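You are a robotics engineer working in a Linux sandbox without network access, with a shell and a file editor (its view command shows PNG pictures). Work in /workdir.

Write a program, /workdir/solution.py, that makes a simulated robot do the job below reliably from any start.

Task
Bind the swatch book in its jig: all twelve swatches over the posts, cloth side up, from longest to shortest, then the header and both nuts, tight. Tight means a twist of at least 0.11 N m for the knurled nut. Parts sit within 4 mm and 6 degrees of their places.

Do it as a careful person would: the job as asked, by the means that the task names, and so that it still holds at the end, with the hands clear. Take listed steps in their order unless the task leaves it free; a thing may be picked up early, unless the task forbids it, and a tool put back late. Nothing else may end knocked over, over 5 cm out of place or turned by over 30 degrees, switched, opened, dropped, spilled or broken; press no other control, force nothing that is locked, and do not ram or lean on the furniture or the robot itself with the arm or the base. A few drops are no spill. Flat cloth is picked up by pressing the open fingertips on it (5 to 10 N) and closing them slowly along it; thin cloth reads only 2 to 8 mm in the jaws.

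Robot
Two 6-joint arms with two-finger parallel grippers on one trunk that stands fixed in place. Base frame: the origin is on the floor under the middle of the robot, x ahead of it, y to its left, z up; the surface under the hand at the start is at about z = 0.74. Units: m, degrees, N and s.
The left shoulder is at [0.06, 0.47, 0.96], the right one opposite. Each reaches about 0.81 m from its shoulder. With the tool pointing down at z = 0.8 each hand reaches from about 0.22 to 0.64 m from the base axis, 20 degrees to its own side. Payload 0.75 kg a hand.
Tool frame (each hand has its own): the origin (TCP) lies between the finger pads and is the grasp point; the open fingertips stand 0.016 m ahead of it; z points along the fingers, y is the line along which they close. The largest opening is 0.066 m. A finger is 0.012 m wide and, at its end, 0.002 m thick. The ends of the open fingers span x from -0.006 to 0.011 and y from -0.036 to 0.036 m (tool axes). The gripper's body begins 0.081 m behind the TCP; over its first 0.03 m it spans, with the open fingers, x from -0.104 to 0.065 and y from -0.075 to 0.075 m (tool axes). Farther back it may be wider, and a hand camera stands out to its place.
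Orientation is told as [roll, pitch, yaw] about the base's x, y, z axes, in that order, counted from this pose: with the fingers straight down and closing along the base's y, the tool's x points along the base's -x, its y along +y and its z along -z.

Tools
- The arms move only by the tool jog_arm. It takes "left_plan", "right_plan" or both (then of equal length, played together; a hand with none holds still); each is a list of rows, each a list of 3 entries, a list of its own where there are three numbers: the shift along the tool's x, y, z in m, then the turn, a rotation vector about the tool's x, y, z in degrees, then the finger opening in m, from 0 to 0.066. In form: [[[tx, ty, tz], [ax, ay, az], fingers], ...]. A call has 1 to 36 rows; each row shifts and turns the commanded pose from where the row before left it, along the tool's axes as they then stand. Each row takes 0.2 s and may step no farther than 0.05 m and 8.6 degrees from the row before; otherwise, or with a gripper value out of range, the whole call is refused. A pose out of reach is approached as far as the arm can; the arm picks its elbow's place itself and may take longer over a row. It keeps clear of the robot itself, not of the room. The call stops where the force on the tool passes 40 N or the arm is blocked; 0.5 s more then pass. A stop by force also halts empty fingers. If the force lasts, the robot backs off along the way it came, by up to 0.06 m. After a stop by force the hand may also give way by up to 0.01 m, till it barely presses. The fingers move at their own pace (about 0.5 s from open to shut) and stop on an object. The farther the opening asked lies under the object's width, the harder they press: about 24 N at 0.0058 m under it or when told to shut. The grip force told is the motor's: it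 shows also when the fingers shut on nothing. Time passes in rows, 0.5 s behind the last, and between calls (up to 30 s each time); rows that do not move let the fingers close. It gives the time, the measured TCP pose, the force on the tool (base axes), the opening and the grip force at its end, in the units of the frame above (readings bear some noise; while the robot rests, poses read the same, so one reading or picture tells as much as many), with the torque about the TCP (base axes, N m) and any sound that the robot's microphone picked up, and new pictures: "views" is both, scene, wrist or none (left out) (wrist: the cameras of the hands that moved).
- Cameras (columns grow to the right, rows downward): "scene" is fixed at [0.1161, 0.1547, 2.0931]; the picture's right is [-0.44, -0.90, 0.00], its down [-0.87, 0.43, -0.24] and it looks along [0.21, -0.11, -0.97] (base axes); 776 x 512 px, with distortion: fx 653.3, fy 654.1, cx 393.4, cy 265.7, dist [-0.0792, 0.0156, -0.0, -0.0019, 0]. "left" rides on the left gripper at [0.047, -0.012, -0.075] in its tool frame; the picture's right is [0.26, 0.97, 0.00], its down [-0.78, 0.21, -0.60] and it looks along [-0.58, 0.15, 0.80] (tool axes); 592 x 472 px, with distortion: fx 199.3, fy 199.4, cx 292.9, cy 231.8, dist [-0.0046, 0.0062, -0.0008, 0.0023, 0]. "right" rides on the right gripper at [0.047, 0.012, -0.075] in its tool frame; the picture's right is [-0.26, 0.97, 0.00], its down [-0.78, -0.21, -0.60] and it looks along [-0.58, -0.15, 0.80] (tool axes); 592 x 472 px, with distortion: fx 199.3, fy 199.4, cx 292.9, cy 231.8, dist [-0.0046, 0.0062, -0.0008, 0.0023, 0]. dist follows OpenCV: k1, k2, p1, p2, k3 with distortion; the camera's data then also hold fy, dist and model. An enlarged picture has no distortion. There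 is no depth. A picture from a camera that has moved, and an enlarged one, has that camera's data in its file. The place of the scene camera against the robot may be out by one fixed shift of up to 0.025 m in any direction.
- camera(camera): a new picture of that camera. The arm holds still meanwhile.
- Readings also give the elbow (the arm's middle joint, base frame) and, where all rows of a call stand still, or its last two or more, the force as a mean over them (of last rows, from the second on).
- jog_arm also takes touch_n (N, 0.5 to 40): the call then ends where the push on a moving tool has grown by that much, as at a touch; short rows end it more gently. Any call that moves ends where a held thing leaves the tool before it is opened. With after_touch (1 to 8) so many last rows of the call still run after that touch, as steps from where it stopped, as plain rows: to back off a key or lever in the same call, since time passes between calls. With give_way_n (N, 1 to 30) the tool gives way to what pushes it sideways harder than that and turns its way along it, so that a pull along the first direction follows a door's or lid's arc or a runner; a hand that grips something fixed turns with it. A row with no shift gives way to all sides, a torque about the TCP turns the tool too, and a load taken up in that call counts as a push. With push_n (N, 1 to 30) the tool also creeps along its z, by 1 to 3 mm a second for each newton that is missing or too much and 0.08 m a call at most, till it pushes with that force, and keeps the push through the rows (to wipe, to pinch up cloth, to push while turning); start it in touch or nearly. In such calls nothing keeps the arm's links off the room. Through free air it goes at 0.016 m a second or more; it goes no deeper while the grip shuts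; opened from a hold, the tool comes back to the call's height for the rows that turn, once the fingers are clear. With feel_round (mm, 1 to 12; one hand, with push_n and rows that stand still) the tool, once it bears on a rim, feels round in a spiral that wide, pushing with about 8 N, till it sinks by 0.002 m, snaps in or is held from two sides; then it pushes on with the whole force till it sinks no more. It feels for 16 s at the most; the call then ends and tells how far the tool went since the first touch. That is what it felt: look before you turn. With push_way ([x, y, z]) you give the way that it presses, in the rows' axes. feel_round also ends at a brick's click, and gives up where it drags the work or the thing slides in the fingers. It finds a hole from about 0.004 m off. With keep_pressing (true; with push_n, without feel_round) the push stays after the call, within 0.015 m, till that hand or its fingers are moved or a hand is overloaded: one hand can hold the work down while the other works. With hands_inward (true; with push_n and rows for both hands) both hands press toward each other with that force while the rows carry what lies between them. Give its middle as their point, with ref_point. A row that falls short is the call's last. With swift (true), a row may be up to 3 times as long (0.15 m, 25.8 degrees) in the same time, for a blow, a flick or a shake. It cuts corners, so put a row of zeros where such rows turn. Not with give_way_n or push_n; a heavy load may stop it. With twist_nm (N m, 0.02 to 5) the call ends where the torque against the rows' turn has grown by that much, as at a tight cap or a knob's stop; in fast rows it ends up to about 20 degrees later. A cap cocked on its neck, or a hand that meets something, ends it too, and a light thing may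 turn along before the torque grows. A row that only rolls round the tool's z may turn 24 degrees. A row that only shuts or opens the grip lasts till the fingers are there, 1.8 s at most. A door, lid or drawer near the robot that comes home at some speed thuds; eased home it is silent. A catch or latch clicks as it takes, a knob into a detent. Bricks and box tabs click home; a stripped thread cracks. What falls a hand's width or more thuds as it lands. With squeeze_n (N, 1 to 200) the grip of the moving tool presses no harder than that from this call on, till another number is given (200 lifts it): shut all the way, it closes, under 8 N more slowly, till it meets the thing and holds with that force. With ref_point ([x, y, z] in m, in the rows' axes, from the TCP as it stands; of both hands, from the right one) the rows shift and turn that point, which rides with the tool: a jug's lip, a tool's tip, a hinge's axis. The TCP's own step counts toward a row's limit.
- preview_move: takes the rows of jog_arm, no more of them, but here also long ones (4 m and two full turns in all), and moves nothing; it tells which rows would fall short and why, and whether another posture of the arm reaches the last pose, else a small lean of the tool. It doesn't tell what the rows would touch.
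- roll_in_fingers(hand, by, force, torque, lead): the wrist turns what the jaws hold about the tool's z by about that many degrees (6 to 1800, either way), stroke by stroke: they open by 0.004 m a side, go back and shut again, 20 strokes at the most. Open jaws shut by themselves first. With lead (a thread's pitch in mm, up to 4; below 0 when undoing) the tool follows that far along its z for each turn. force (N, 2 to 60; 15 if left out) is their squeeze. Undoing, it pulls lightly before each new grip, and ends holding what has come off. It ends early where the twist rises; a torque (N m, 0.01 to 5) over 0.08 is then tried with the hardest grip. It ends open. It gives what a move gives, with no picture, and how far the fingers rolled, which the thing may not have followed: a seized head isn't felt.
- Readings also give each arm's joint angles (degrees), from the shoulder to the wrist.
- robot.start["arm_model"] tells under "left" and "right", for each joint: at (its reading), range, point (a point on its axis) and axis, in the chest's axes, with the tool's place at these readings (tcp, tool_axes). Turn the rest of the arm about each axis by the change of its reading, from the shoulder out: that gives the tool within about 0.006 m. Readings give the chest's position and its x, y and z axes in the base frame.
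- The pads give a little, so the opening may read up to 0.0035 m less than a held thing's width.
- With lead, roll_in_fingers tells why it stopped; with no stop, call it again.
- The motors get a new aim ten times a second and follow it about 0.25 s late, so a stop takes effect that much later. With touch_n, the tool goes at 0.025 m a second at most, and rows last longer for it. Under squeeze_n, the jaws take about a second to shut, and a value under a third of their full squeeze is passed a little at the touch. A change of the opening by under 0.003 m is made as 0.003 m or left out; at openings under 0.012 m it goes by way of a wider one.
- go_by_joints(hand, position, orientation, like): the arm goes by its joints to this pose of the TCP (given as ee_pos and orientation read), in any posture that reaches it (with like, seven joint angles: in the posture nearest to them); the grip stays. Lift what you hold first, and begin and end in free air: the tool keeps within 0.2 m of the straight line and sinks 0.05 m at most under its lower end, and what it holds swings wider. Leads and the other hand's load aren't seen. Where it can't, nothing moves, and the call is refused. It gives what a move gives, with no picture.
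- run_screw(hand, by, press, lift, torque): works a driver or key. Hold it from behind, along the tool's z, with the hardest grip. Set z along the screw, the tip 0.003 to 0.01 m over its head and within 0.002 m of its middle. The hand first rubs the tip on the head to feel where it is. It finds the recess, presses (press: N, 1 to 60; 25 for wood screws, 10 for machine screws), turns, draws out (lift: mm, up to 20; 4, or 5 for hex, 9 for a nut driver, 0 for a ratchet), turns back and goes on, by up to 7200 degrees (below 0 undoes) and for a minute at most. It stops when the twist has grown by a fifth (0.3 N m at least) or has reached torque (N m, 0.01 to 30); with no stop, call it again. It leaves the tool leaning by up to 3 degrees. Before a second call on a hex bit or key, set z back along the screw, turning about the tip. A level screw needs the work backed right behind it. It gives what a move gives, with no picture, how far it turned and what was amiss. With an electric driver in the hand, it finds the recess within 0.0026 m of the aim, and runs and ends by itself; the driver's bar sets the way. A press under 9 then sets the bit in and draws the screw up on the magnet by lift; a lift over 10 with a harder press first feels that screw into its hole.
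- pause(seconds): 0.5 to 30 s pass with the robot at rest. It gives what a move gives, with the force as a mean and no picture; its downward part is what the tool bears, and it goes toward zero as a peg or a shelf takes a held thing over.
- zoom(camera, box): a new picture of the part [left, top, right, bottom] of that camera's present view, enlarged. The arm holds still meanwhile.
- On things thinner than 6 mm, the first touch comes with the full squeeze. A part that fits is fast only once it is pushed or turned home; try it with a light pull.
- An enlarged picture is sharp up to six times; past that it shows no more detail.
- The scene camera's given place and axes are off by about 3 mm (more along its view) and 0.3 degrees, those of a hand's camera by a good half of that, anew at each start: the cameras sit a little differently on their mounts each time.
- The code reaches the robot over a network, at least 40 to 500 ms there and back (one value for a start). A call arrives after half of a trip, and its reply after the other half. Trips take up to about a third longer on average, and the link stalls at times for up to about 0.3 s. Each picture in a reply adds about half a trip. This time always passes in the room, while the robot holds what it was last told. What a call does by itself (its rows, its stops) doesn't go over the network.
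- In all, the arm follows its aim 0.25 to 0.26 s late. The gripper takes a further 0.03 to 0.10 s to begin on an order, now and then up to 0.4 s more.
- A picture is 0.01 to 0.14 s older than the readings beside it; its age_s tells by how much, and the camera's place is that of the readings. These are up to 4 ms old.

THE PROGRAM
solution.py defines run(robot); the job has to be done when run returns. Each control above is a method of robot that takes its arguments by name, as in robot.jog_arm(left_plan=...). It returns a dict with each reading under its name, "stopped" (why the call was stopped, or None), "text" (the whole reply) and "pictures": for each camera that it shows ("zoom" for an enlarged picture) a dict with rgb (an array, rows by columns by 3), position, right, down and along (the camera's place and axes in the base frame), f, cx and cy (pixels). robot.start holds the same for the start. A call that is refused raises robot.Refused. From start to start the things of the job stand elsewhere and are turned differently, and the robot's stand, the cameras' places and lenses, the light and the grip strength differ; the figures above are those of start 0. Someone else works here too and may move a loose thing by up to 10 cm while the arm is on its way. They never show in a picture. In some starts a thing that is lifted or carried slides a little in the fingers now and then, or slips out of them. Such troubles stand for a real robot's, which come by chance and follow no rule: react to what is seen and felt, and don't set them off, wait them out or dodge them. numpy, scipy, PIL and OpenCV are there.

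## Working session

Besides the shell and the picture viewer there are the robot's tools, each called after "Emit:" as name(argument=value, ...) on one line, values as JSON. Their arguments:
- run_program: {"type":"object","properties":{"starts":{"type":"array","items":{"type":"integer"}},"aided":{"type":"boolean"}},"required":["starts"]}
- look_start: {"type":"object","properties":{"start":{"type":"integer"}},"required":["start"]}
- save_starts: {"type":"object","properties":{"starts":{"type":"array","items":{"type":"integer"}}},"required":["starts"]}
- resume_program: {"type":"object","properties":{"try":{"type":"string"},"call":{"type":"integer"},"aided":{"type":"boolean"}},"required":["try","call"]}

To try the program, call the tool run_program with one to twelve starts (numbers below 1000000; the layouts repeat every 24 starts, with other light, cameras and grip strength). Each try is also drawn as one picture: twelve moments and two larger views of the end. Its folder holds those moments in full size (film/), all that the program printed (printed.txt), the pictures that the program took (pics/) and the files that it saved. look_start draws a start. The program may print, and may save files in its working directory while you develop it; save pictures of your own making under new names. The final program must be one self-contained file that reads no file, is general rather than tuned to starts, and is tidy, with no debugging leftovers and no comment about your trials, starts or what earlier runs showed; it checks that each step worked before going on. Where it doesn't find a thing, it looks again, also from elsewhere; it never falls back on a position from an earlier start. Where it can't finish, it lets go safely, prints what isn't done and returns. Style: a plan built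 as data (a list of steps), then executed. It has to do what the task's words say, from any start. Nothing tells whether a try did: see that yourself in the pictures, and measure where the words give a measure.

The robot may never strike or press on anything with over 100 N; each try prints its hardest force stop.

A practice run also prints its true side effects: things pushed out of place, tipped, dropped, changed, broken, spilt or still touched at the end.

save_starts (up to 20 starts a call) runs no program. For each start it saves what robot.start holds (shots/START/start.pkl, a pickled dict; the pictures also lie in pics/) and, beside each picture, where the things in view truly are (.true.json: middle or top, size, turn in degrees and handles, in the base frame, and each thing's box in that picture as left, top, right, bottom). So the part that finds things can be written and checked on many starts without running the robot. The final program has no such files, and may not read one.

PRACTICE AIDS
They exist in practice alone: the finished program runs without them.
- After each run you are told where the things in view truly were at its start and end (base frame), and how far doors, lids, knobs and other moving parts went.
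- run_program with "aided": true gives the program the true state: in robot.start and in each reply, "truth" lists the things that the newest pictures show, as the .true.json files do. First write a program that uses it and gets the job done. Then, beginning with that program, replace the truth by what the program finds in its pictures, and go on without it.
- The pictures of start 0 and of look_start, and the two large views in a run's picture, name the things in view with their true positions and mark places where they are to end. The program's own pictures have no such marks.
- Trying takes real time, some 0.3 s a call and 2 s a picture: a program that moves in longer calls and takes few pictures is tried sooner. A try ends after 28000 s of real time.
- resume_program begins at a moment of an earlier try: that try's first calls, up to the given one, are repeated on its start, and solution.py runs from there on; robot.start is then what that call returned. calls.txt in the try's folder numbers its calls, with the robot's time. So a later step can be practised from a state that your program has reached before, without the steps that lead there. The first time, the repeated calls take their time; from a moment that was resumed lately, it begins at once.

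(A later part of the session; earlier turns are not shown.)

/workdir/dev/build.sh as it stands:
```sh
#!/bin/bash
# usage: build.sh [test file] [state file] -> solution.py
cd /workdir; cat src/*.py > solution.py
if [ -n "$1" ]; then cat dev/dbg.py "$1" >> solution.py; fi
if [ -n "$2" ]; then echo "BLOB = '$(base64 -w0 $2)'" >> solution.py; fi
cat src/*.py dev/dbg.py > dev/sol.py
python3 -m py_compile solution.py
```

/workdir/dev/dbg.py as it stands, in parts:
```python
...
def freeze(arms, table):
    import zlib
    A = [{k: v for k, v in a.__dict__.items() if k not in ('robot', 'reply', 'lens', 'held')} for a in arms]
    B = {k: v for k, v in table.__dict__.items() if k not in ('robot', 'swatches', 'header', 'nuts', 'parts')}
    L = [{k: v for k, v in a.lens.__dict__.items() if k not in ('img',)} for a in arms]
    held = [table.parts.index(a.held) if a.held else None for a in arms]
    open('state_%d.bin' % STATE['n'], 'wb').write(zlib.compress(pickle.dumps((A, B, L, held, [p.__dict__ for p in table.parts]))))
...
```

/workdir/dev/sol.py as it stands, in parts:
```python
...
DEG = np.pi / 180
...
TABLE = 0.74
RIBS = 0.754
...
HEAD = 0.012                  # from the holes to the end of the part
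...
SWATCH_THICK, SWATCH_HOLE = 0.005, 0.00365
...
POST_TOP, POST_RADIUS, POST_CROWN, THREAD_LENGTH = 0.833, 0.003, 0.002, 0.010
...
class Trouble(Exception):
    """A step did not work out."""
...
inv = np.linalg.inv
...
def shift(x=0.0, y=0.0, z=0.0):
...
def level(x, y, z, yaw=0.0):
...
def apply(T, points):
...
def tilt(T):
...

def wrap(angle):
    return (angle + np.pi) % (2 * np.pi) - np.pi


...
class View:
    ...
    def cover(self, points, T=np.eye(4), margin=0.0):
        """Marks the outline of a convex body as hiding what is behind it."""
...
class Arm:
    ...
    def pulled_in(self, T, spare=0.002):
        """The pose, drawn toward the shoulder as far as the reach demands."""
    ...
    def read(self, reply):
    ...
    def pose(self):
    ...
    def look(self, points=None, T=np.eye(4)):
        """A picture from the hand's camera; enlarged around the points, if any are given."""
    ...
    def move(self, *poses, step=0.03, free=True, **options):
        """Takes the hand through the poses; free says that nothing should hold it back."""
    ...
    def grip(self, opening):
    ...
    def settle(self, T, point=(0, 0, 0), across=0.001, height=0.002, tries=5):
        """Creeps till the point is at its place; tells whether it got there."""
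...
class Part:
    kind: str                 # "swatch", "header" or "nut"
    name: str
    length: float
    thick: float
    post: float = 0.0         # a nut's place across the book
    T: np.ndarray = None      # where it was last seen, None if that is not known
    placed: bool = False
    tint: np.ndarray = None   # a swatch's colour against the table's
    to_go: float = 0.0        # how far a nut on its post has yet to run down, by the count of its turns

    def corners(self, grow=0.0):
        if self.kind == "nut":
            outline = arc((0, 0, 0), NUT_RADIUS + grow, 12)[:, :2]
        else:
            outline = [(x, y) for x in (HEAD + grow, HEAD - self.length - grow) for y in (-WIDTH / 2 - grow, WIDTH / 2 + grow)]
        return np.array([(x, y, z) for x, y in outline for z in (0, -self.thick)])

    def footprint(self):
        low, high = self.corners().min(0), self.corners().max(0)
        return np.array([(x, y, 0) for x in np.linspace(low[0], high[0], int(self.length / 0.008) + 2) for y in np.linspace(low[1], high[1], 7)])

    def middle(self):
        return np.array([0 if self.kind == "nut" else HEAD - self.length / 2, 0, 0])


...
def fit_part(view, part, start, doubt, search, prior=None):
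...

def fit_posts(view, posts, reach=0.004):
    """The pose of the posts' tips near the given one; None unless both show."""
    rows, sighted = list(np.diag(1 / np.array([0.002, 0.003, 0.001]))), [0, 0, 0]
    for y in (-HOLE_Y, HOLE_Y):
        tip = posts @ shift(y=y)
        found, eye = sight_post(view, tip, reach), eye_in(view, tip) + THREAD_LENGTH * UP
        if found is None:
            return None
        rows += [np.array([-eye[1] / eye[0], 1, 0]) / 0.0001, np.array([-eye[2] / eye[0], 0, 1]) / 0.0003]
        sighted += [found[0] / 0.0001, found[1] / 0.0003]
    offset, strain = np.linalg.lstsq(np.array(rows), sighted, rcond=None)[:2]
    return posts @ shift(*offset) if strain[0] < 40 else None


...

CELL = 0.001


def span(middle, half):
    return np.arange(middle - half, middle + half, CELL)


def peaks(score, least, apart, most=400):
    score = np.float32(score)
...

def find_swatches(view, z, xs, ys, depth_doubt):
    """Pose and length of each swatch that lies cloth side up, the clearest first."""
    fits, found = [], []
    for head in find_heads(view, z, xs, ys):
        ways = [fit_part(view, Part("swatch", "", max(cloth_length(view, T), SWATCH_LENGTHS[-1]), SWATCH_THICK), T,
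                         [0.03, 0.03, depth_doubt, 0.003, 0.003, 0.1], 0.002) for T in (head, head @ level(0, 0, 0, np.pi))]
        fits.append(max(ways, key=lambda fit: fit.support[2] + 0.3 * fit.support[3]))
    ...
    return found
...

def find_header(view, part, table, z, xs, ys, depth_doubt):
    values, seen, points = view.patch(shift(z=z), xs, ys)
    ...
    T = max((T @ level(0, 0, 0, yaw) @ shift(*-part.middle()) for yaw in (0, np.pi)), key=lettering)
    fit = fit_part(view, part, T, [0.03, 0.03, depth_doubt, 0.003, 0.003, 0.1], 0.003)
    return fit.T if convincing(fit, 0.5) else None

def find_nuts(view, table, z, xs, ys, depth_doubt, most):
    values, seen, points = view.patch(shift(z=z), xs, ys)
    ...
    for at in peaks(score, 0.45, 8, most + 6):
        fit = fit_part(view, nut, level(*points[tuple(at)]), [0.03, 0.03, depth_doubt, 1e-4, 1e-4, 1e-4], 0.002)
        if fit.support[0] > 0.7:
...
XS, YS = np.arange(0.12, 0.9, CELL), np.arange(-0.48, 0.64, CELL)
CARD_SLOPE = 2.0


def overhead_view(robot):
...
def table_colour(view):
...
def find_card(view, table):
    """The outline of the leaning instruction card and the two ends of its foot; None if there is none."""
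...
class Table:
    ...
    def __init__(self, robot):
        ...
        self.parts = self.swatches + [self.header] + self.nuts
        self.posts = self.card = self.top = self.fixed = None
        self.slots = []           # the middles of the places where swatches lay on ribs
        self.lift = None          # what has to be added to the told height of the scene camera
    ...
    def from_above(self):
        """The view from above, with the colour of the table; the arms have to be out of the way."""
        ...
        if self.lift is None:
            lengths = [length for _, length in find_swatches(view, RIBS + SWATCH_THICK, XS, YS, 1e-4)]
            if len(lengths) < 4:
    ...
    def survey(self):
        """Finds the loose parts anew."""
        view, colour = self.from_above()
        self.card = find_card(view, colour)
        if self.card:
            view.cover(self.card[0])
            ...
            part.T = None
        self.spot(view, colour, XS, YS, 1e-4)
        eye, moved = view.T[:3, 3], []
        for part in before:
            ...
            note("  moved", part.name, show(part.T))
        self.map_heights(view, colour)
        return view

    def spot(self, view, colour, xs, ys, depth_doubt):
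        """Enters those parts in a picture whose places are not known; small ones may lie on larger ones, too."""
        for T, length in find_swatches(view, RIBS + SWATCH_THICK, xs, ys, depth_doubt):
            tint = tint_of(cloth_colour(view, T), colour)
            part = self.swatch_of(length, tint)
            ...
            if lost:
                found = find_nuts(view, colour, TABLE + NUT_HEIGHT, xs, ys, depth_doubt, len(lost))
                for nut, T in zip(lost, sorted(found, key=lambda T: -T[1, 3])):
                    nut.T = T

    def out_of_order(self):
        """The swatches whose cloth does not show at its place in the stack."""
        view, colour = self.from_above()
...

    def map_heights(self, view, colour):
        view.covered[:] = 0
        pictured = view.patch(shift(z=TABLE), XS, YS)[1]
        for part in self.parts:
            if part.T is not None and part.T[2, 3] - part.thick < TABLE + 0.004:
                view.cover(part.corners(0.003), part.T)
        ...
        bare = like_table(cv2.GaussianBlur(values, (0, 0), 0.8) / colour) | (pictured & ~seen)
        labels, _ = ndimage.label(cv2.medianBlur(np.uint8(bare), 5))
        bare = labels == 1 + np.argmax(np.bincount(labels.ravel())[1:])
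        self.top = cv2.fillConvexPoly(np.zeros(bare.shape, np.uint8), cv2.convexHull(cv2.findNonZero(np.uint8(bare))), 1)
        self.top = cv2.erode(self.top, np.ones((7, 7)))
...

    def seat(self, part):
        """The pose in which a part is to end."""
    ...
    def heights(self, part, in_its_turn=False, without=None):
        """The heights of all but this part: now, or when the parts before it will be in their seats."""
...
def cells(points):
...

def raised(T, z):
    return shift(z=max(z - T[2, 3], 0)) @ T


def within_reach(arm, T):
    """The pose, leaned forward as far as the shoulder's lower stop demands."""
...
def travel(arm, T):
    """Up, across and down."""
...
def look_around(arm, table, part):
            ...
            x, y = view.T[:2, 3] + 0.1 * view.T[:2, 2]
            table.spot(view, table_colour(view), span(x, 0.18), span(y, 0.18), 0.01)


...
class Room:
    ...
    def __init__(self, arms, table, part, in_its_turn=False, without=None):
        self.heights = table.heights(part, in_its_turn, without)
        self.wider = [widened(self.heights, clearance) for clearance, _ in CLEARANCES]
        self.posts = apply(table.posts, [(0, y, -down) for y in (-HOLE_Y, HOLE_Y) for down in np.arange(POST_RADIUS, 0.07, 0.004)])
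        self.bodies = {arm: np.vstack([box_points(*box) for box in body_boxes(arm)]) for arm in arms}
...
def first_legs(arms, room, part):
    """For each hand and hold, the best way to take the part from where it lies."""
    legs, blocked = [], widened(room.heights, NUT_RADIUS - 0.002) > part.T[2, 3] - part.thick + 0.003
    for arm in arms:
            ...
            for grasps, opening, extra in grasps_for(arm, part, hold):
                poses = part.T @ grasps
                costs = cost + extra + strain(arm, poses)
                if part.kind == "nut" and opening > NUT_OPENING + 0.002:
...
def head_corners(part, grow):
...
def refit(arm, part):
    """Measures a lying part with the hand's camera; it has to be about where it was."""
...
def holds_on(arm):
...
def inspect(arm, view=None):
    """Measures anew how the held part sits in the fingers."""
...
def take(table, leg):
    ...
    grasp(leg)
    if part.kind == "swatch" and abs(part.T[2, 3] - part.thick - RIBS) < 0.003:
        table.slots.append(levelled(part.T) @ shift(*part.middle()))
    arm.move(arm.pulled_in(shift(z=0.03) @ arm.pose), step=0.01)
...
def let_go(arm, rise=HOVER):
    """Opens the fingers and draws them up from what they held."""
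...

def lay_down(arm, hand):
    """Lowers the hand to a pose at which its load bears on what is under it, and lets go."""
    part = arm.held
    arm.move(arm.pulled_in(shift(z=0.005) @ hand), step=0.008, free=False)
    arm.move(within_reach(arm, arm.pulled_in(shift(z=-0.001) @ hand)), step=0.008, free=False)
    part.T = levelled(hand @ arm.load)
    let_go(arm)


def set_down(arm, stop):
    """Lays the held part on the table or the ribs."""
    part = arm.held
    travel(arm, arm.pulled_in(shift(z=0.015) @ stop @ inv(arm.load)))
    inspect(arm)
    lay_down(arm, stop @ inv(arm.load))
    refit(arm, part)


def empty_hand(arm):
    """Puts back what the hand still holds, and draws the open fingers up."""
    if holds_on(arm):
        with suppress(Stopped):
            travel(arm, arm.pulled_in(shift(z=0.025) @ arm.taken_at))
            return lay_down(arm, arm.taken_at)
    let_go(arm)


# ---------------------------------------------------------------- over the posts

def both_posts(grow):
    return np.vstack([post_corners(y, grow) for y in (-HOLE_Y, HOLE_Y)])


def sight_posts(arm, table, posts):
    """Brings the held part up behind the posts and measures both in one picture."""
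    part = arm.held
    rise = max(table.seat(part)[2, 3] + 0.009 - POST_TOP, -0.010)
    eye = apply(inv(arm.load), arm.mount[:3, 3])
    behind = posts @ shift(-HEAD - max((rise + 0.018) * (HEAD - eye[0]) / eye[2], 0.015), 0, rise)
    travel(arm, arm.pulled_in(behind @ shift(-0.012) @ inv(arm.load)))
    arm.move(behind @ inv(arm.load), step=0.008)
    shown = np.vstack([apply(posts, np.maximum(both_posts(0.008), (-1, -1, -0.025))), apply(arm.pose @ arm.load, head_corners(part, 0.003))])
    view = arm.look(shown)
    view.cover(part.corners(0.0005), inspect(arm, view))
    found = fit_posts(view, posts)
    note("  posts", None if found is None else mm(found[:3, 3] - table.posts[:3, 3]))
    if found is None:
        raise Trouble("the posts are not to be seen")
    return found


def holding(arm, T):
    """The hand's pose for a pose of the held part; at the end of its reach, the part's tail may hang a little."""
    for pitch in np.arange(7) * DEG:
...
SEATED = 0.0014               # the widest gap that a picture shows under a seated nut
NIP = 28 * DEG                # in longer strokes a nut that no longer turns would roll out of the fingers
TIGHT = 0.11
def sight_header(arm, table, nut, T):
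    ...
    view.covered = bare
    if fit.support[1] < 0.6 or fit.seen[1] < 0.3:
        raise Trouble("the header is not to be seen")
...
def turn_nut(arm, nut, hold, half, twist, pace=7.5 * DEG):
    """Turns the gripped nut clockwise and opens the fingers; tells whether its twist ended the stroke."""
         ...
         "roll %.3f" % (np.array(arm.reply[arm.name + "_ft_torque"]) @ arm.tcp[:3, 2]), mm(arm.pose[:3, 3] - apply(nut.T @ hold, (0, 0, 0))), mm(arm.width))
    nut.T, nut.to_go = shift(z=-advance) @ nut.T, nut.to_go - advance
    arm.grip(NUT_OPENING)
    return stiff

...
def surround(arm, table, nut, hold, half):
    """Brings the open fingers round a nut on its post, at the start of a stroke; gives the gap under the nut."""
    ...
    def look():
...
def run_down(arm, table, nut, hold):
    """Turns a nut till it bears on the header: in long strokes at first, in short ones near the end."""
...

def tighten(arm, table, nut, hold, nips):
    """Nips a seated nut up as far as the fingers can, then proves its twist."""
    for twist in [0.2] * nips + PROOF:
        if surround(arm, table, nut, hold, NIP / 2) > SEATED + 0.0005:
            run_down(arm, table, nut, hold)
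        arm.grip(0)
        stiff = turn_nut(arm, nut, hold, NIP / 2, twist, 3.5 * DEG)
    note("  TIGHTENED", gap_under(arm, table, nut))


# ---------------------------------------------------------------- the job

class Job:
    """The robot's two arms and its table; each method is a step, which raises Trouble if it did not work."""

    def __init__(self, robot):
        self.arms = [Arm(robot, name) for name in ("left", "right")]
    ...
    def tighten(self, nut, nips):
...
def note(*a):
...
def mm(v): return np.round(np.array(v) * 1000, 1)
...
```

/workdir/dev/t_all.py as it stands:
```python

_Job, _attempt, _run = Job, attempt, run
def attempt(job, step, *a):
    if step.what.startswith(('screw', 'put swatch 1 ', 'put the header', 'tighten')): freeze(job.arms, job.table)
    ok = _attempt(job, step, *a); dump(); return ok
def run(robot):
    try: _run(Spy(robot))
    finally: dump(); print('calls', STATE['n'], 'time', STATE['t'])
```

View /tmp/m.png

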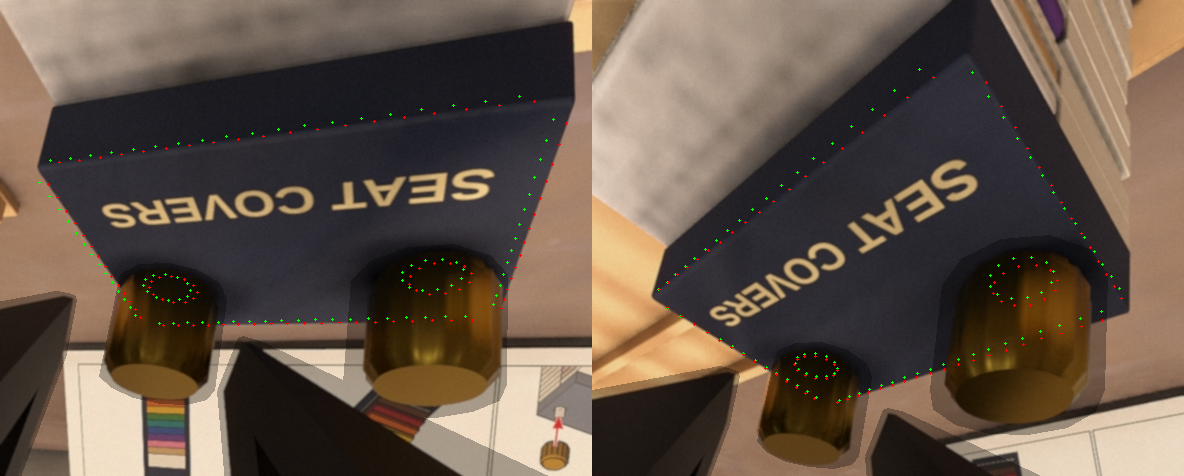

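```bash
cd /workdir; cp -r src /tmp/src_bak4; python3 - <<'EOF'
import re
def sub(path, a, b, n=1):
    s=open(path).read(); assert s.count(a)>=1, (path,a); 
    if n==1: assert s.count(a)==1, (path,a,s.count(a))
    open(path,'w').write(s.replace(a,b))
# ---- d_parts: doubts
p='src/d_parts.py'
sub(p,'''    to_go: float = 0.0        # how far a nut on its post has yet to run down, by the count of its turns
''','''    to_go: float = 0.0        # how far a nut on its post has yet to run down, by the count of its turns
    torques: tuple = ()       # what the wrist read at the end of each of those turns
''')
sub(p,'''CELL = 0.001

''','''CELL = 0.001


def doubt_of(depth, slope):
    """The doubt about a pose that a search has found."""
    return [0.03, 0.03, depth, slope, slope, 0.1]

''')
sub(p,'def find_swatches(view, z, xs, ys, depth_doubt):','def find_swatches(view, z, xs, ys, doubt):')
sub(p,'''SWATCH_THICK), T,
                         [0.03, 0.03, depth_doubt, 0.003, 0.003, 0.1], 0.002) for T in (head, head @ level(0, 0, 0, np.pi))]''',
'''SWATCH_THICK), T, doubt, 0.002)
                for T in (head, head @ level(0, 0, 0, np.pi))]''')
sub(p,'def find_header(view, part, table, z, xs, ys, depth_doubt):','def find_header(view, part, table, z, xs, ys, doubt):')
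sub(p,'fit = fit_part(view, part, T, [0.03, 0.03, depth_doubt, 0.003, 0.003, 0.1], 0.003)','fit = fit_part(view, part, T, doubt, 0.003)')
sub(p,'def find_nuts(view, table, z, xs, ys, depth_doubt, most):','def find_nuts(view, table, z, xs, ys, doubt, most):')
sub(p,'[0.03, 0.03, depth_doubt, 1e-4, 1e-4, 1e-4], 0.002)','doubt[:3] + [1e-4] * 3, 0.002)')
# ---- e_survey
p='src/e_survey.py'
sub(p,'''CARD_SLOPE = 2.0
''','''CARD_SLOPE = 2.0
LYING_FLAT, LYING_ANYHOW, SEEN_CLOSE = doubt_of(1e-4, 0.003), doubt_of(1e-4, 0.1), doubt_of(0.01, 0.15)
''')
sub(p,'''        self.posts = self.card = self.top = self.fixed = None
''','''        self.posts = self.card = self.overhead = self.top = self.fixed = None
        self.bare = np.zeros((len(XS), len(YS)), bool)
''')
sub(p,'find_swatches(view, RIBS + SWATCH_THICK, XS, YS, 1e-4)]','find_swatches(view, RIBS + SWATCH_THICK, XS, YS, LYING_FLAT)]')
sub(p,'''        view, colour = self.from_above()
        self.card = find_card(view, colour)
''','''        view, colour = self.overhead = self.from_above()
        self.card = find_card(view, colour)
''')
sub(p,'''        self.spot(view, colour, XS, YS, 1e-4)
''','''        for doubt in (LYING_FLAT, LYING_ANYHOW):
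            self.spot(view, colour, XS, YS, doubt)
''')
sub(p,'''        self.map_heights(view, colour)
        return view

    def spot(self, view, colour, xs, ys, depth_doubt):''','''        self.map_heights()

    def spot(self, view, colour, xs, ys, doubt):''')
sub(p,'''        for T, length in find_swatches(view, RIBS + SWATCH_THICK, xs, ys, depth_doubt):
''','''        missing = any(part.T is None for part in self.swatches)
        for T, length in find_swatches(view, RIBS + SWATCH_THICK, xs, ys, doubt) if missing else []:
''')
sub(p,'xs, ys, depth_doubt)\n','xs, ys, doubt)\n')
sub(p,'xs, ys, depth_doubt, len(lost))','xs, ys, doubt, len(lost))')
sub(p,'''                    nut.T = T

''','''                    nut.T = T
        view.covered = hidden

''')
sub(p,'''    def map_heights(self, view, colour):
        view.covered[:] = 0
''','''    def map_heights(self):
        """Works out how high the fixed things stand; what has once been seen as bare table stays so."""
        view, colour = self.overhead
        view.covered[:] = 0
''')
sub(p,'part.T[2, 3] - part.thick < TABLE + 0.004:','part.T[2, 3] - part.thick < TABLE + 0.005:')
sub(p,'''        labels, _ = ndimage.label(cv2.medianBlur(np.uint8(bare), 5))
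        bare = labels == 1 + np.argmax(np.bincount(labels.ravel())[1:])
''','''        labels, _ = ndimage.label(cv2.medianBlur(np.uint8(bare), 5) | self.bare)
        bare = self.bare = labels == 1 + np.argmax(np.bincount(labels.ravel())[1:])
''')
sub(p,'''    def seat(self, part):''','''    def resting(self, part):
        """The part's pose, raised if it was measured lower than the ground under it allows."""
        ground = np.percentile(self.fixed[cells(apply(part.T, part.footprint()))], 40)
        return raised(part.T, ground + part.thick) if tilt(part.T) < 2.5 * DEG else part.T

    def seat(self, part):''')
# ---- geometry
sub('src/f_calibrate.py','''def raised(T, z):
    return shift(z=max(z - T[2, 3], 0)) @ T


''','')
sub('src/a_geometry.py','''def wrap(angle):''','''def raised(T, z):
    return shift(z=max(z - T[2, 3], 0)) @ T


def wrap(angle):''')
sub('src/f_calibrate.py','''            table.spot(view, table_colour(view), span(x, 0.18), span(y, 0.18), 0.01)
''','''            table.spot(view, table_colour(view), span(x, 0.18), span(y, 0.18), SEEN_CLOSE)
            table.map_heights()
''')
# ---- route
p='src/g_route.py'
sub(p,'''        self.heights = table.heights(part, in_its_turn, without)
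''','''        self.heights = table.heights(part, in_its_turn, without)
        self.rest = None if part.T is None else table.resting(part)
''')
sub(p,'NUT_RADIUS - 0.002) > part.T[2, 3] - part.thick + 0.003','NUT_RADIUS - 0.002) > room.rest[2, 3] - part.thick + 0.003')
sub(p,'                poses = part.T @ grasps\n','                poses = room.rest @ grasps\n')
# ---- carry
p='src/h_carry.py'
sub(p,'''    if part.kind == "swatch" and abs(part.T[2, 3] - part.thick - RIBS) < 0.003:
''','''    if part.kind == "swatch" and abs(part.T[2, 3] - part.thick - RIBS) < 0.003 and tilt(part.T) < 2.5 * DEG:
''')
s=open(p).read()
a=s.index('def lay_down('); b=s.index('# ---------------------------------------------------------------- over the posts')
s=s[:a]+'''def lay_down(arm, hand):
    """Lowers the hand to a pose at which its load bears on what is under it, and lets go."""
    above = within_reach(arm, arm.pulled_in(shift(z=0.006) @ hand))
    arm.move(above, step=0.008, free=False)
    arm.settle(above, across=0.003, height=0.003, tries=2)
    arm.move(within_reach(arm, arm.pulled_in(shift(z=-0.001) @ hand)), step=0.008, free=False)
    let_go(arm)


def set_down(arm, stop):
    """Lays the held part at this pose."""
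    part = arm.held
    travel(arm, arm.pulled_in(shift(z=0.02) @ stop @ inv(arm.load)))
    inspect(arm)
    part.T = stop
    lay_down(arm, stop @ inv(arm.load))
    refit(arm, part)


def empty_hand(arm):
    """Puts back what the hand still holds, and draws the open fingers up."""
    if holds_on(arm):
        with suppress(Trouble):
            set_down(arm, arm.held.T)
    if holds_on(arm):
        with suppress(Trouble):
            travel(arm, arm.pulled_in(shift(z=0.025) @ arm.taken_at))
            lay_down(arm, arm.taken_at)
    let_go(arm)


'''+s[b:]
open(p,'w').write(s)
sub(p,'''def sight_posts(arm, table, posts):
    """Brings the held part up behind the posts and measures both in one picture."""
    part = arm.held
    rise = max(table.seat(part)[2, 3] + 0.009 - POST_TOP, -0.010)
    eye = apply(inv(arm.load), arm.mount[:3, 3])
    behind = posts @ shift(-HEAD - max((rise + 0.018) * (HEAD - eye[0]) / eye[2], 0.015), 0, rise)
    travel(arm, arm.pulled_in(behind @ shift(-0.012) @ inv(arm.load)))
    arm.move(behind @ inv(arm.load), step=0.008)
    shown = np.vstack([apply(posts, np.maximum(both_posts(0.008), (-1, -1, -0.025))), apply(arm.pose @ arm.load, head_corners(part, 0.003))])
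    view = arm.look(shown)
    view.cover(part.corners(0.0005), inspect(arm, view))
    found = fit_posts(view, posts)
    note("  posts", None if found is None else mm(found[:3, 3] - table.posts[:3, 3]))
    if found is None:
        raise Trouble("the posts are not to be seen")
    return found
''','''def sight_posts(arm, table, posts):
    """Brings the held part up behind the posts and measures both in one picture."""
    part = arm.held
    rise = max(table.seat(part)[2, 3] + 0.009 - POST_TOP, -0.010)

    def behind(back, aside):
        eye = apply(inv(arm.load), arm.mount[:3, 3])
        return posts @ shift(-HEAD - back - max((rise + 0.018) * (HEAD - eye[0]) / eye[2], 0.015), aside, rise) @ inv(arm.load)
    travel(arm, arm.pulled_in(behind(0.012, 0)))
    for back, aside, reach in [(0, 0, 0.004), (0.006, 0, 0.004), (0.012, 0.008, 0.007), (0.012, -0.008, 0.007)]:
        arm.move(arm.pulled_in(behind(back, aside)), step=0.008)
        tips, head = np.maximum(both_posts(2 * reach), (-1, -1, -0.025)), head_corners(part, 0.003)
        view = arm.look(np.vstack([apply(posts, tips), apply(arm.pose @ arm.load, head)]))
        view.cover(part.corners(0.0005), inspect(arm, view))
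        found = fit_posts(view, posts, reach)
        note("  posts", None if found is None else mm(found[:3, 3] - table.posts[:3, 3]))
        if found is not None:
            return found
    raise Trouble("the posts are not to be seen")
''')
sub('src/d_parts.py','def fit_posts(view, posts, reach=0.004):','def fit_posts(view, posts, reach):')
# ---- nuts
p='src/i_nuts.py'
sub(p,'if fit.support[1] < 0.6 or fit.seen[1] < 0.3:','if fit.support[1] < 0.4 or fit.seen[1] < 0.3:')
sub(p,'''    nut.T, nut.to_go = shift(z=-advance) @ nut.T, nut.to_go - advance
''','''    nut.T, nut.to_go = shift(z=-advance) @ nut.T, nut.to_go - advance
    nut.torques += (-arm.tcp[:3, 2] @ arm.reply[arm.name + "_ft_torque"],)
''')
s=open(p).read()
s=s[:s.index('def tighten(')]+'''def tighten(arm, table, nut, hold, nips):
    """Nips a seated nut up at least that often, and on till the wrist has felt the twist that is asked for."""
    felt = False
    for count in range(nips + 8):
        if surround(arm, table, nut, hold, NIP / 2) > SEATED + 0.0005:
            run_down(arm, table, nut, hold)
        if felt and count >= nips:
            return
        arm.grip(0)
        stiff = turn_nut(arm, nut, hold, NIP / 2, 2 * TIGHT if count < nips else 1.1 * TIGHT, 3.5 * DEG)
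        felt = felt or stiff or nut.torques[-1] - np.median(nut.torques) > 1.1 * TIGHT
        note("  FELT", felt, "%.3f" % (nut.torques[-1] - np.median(nut.torques)))
    raise Trouble("%s does not feel tight" % nut.name)


'''
open(p,'w').write(s)
EOF
sed -i '/^PROOF/d' dev/dbg.py; grep -n "depth_doubt\|\.survey()" src/*.py dev/*.py | grep -v "dev/sol.py" | head -20; cat dev/tables.py dev/synth.py
```

```text
src/j_job.py:24:        self.table.survey()
src/j_job.py:51:            self.survey()
src/j_job.py:119:        self.table.survey()
dev/t_cal.py:6:        table.survey()
dev/t_nut3.py:20:                note(e); travel(arm,park_pose(arm)); keep=table.fixed; table.survey(); table.fixed=keep; table.nuts.sort(key=lambda n:-n.T[1,3]); nut=table.nuts[0]; nut.post=.02
dev/t_pick.py:6:        table.survey()
dev/tables.py:7:    tb=Table(Fake(RUNS[s],3)); v=tb.survey(); tb.robot=None; return tb,v
"""surveys all 24 layouts offline -> /tmp/tables.pkl"""
import sys,time; sys.path.insert(0,'/workdir/dev')
from replay import *
RUNS={num(r)%24:r for r in sorted(glob.glob('/workdir/runs/01[012]_start*')+glob.glob('/workdir/runs/026_start*'))}
RUNS[0]='/workdir/runs/016_start0'
def surveyed(s):
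    tb=Table(Fake(RUNS[s],3)); v=tb.survey(); tb.robot=None; return tb,v
if __name__=='__main__':
    out={}; ims=[]
    for s in range(24):
        t0=time.time(); tb,v=surveyed(s); out[s]=tb
        print(s,[p.name for p in tb.parts if p.T is None],tb.card is not None,'%.1fs'%(time.time()-t0),end='; ',flush=True)
        h=np.clip((tb.heights(None)-TABLE)/.025,0,1)[::-1,::-1]
        im=v.patch(shift(z=TABLE),XS,YS)[0][::-1,::-1]*.6; im[...,2]+=h*150; im[...,0]+=(tb.top==0)[::-1,::-1]*60
        im=cv2.resize(im[60:],None,fx=.36,fy=.36,interpolation=cv2.INTER_AREA); cv2.putText(im,str(s),(5,15),0,.5,(255,255,0)); ims.append(im)
    pickle.dump(out,open('/tmp/tables.pkl','wb')); save(grid(ims,4))
import sys,time,copy; sys.path.insert(0,'/workdir/dev')
from replay import *
def synth(s):
    class R: start=pickle.load(open(f'/workdir/shots/{s}/start.pkl','rb'))
    arms=[Arm(R,h) for h in('left','right')]; tb=pickle.load(open('/tmp/tables.pkl','rb'))[s]; tr=truth(s)
    names='black brown red orange yellow green teal blue purple pink beige white'.split()
    g=lambda n:[t for t in tr if t['name'].startswith(n)]
    off=np.mean([p.T[:2,3]-true_pose(g(n)[0])[:2,3] for p,n in zip(tb.swatches,names) if g(n)],axis=0)
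    for a in arms: a.errors[6:8]=off
    return arms,tb
def lean_of(G): return round(np.arctan2(np.hypot(G[0,2],G[1,2])*np.sign(G[:2,2]@-G[:2,0]),-G[2,2])/DEG)
def tell(l):
    p=l.part; o='%s%d'%(l.arm.name[0],lean_of(l.hold))
    if p.kind=='nut': o+='[az%d o%d z%.0f]'%(wrap(heading(p.T@l.grasp)-l.arm.azimuth(p.T))/DEG,l.opening*1000,l.grasp[2,3]*1000)
    elif abs(heading(l.grasp))>.01: o+='[y%d]'%round(heading(l.grasp)/DEG)
    if l.stop is not None: o+='>%s>%s%d'%('rib' if l.stop[2,3]>.757 else '%.2f,%.2f'%tuple(l.stop[:2,3]),l.then.arm.name[0],lean_of(l.then.hold))
    return o+'(%.0f)'%l.cost
def check(s):
    arms,tb=synth(s)
    out=[]; t0=time.time()
    for _ in range(5):
        l=next(filter(None,(way_aside(arms,tb,p) for p in tb.nuts+[tb.header] if gets_shut_in(arms,tb,p))),None)
        if not l: break
        out.append('EARLY%d:'%tb.parts.index(l.part)+tell(l)); l.part.T=l.stop
    for k,p in enumerate(tb.parts):
        try:
            for n in range(5):
                l=next_leg(arms,tb,p)
                if l.cost>(8 if k<12 else 6) or l.part is not p or n>1: out.append('%d:'%tb.parts.index(l.part)+tell(l))
                elif l.stop is not None: out.append('%d>'%k)
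                if l.part.kind=='swatch' and l.part.T[2,3]>.755: tb.slots.append(l.part.T@shift(*l.part.middle()))
                if l.stop is None: break
                l.part.T=l.stop
        except Trouble as e: out.append('%d:FAIL'%k)
        p.T=tb.seat(p); p.placed=True
    return '%d %s %.0fs'%(s,' '.join(out),time.time()-t0)
if __name__=='__main__':
    from multiprocessing import Pool
    cv2.setNumThreads(1)
    for r in Pool(2).imap(check,list(map(int,sys.argv[1:])) or range(24)): print(r,flush=True)
```

```bash
cd /workdir; sed -i 's/v=tb.survey(); tb.robot=None; return tb,v/tb.survey(); v=tb.overhead[0]; tb.robot=tb.overhead=None; return tb,v/' dev/tables.py; python3 - <<'EOF'
s=open('/workdir/dev/dbg.py').read()
s=s.replace("if k not in ('robot', 'swatches', 'header', 'nuts', 'parts')}","if k not in ('robot', 'swatches', 'header', 'nuts', 'parts', 'overhead')}")
open('/workdir/dev/dbg.py','w').write(s)
EOF
dev/build.sh dev/t_all.py && time python3 dev/tables.py && time python3 dev/synth.py 3 6 10 23
```

```text
0 [] True 6.4s; 1 [] True 6.4s; 2 [] True 7.2s; 3 [] True 7.2s; 4 [] True 4.6s; 5 [] True 5.9s; 6 [] True 6.7s; 7 [] True 11.4s; 8 [] True 9.1s; 9 [] True 7.7s; 10 [] True 7.1s; 11 [] True 8.3s; 12 [] True 9.0s; 13 [] True 7.2s; 14 [] True 5.6s; 15 [] True 6.6s; 16 [] True 7.9s; 17 [] True 7.4s; 18 [] True 9.4s; 19 [] True 7.7s; 20 [] True 8.4s; 21 [] True 8.8s; 22 [] True 8.2s; 23 [] True 6.5s; 3 0> 2> 4> 6> 8> 9> 22s
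6 EARLY13:l39[az-17 o65 z-7]>0.65,0.24>l24(7) 2> 4> 6> 8> 9> 14:r42[az-5 o24 z-5]>0.30,0.00>l24(15) 24s
10 EARLY13:l48[az23 o24 z-4]>0.68,0.30>l33(16) 12:l0>0.36,0.45>l30(2) 0> 0:l15(2) 2> 4> 6> 8> 9> 14> 34s
23 EARLY14:l57[az29 o29 z-6]>0.68,0.44>l33(15) 2> 4> 6> 8> 9> 24s
real	3m4.936s
user	3m2.324s
sys	0m4.425s

real	0m56.728s
user	1m43.648s
sys	0m0.576s
```

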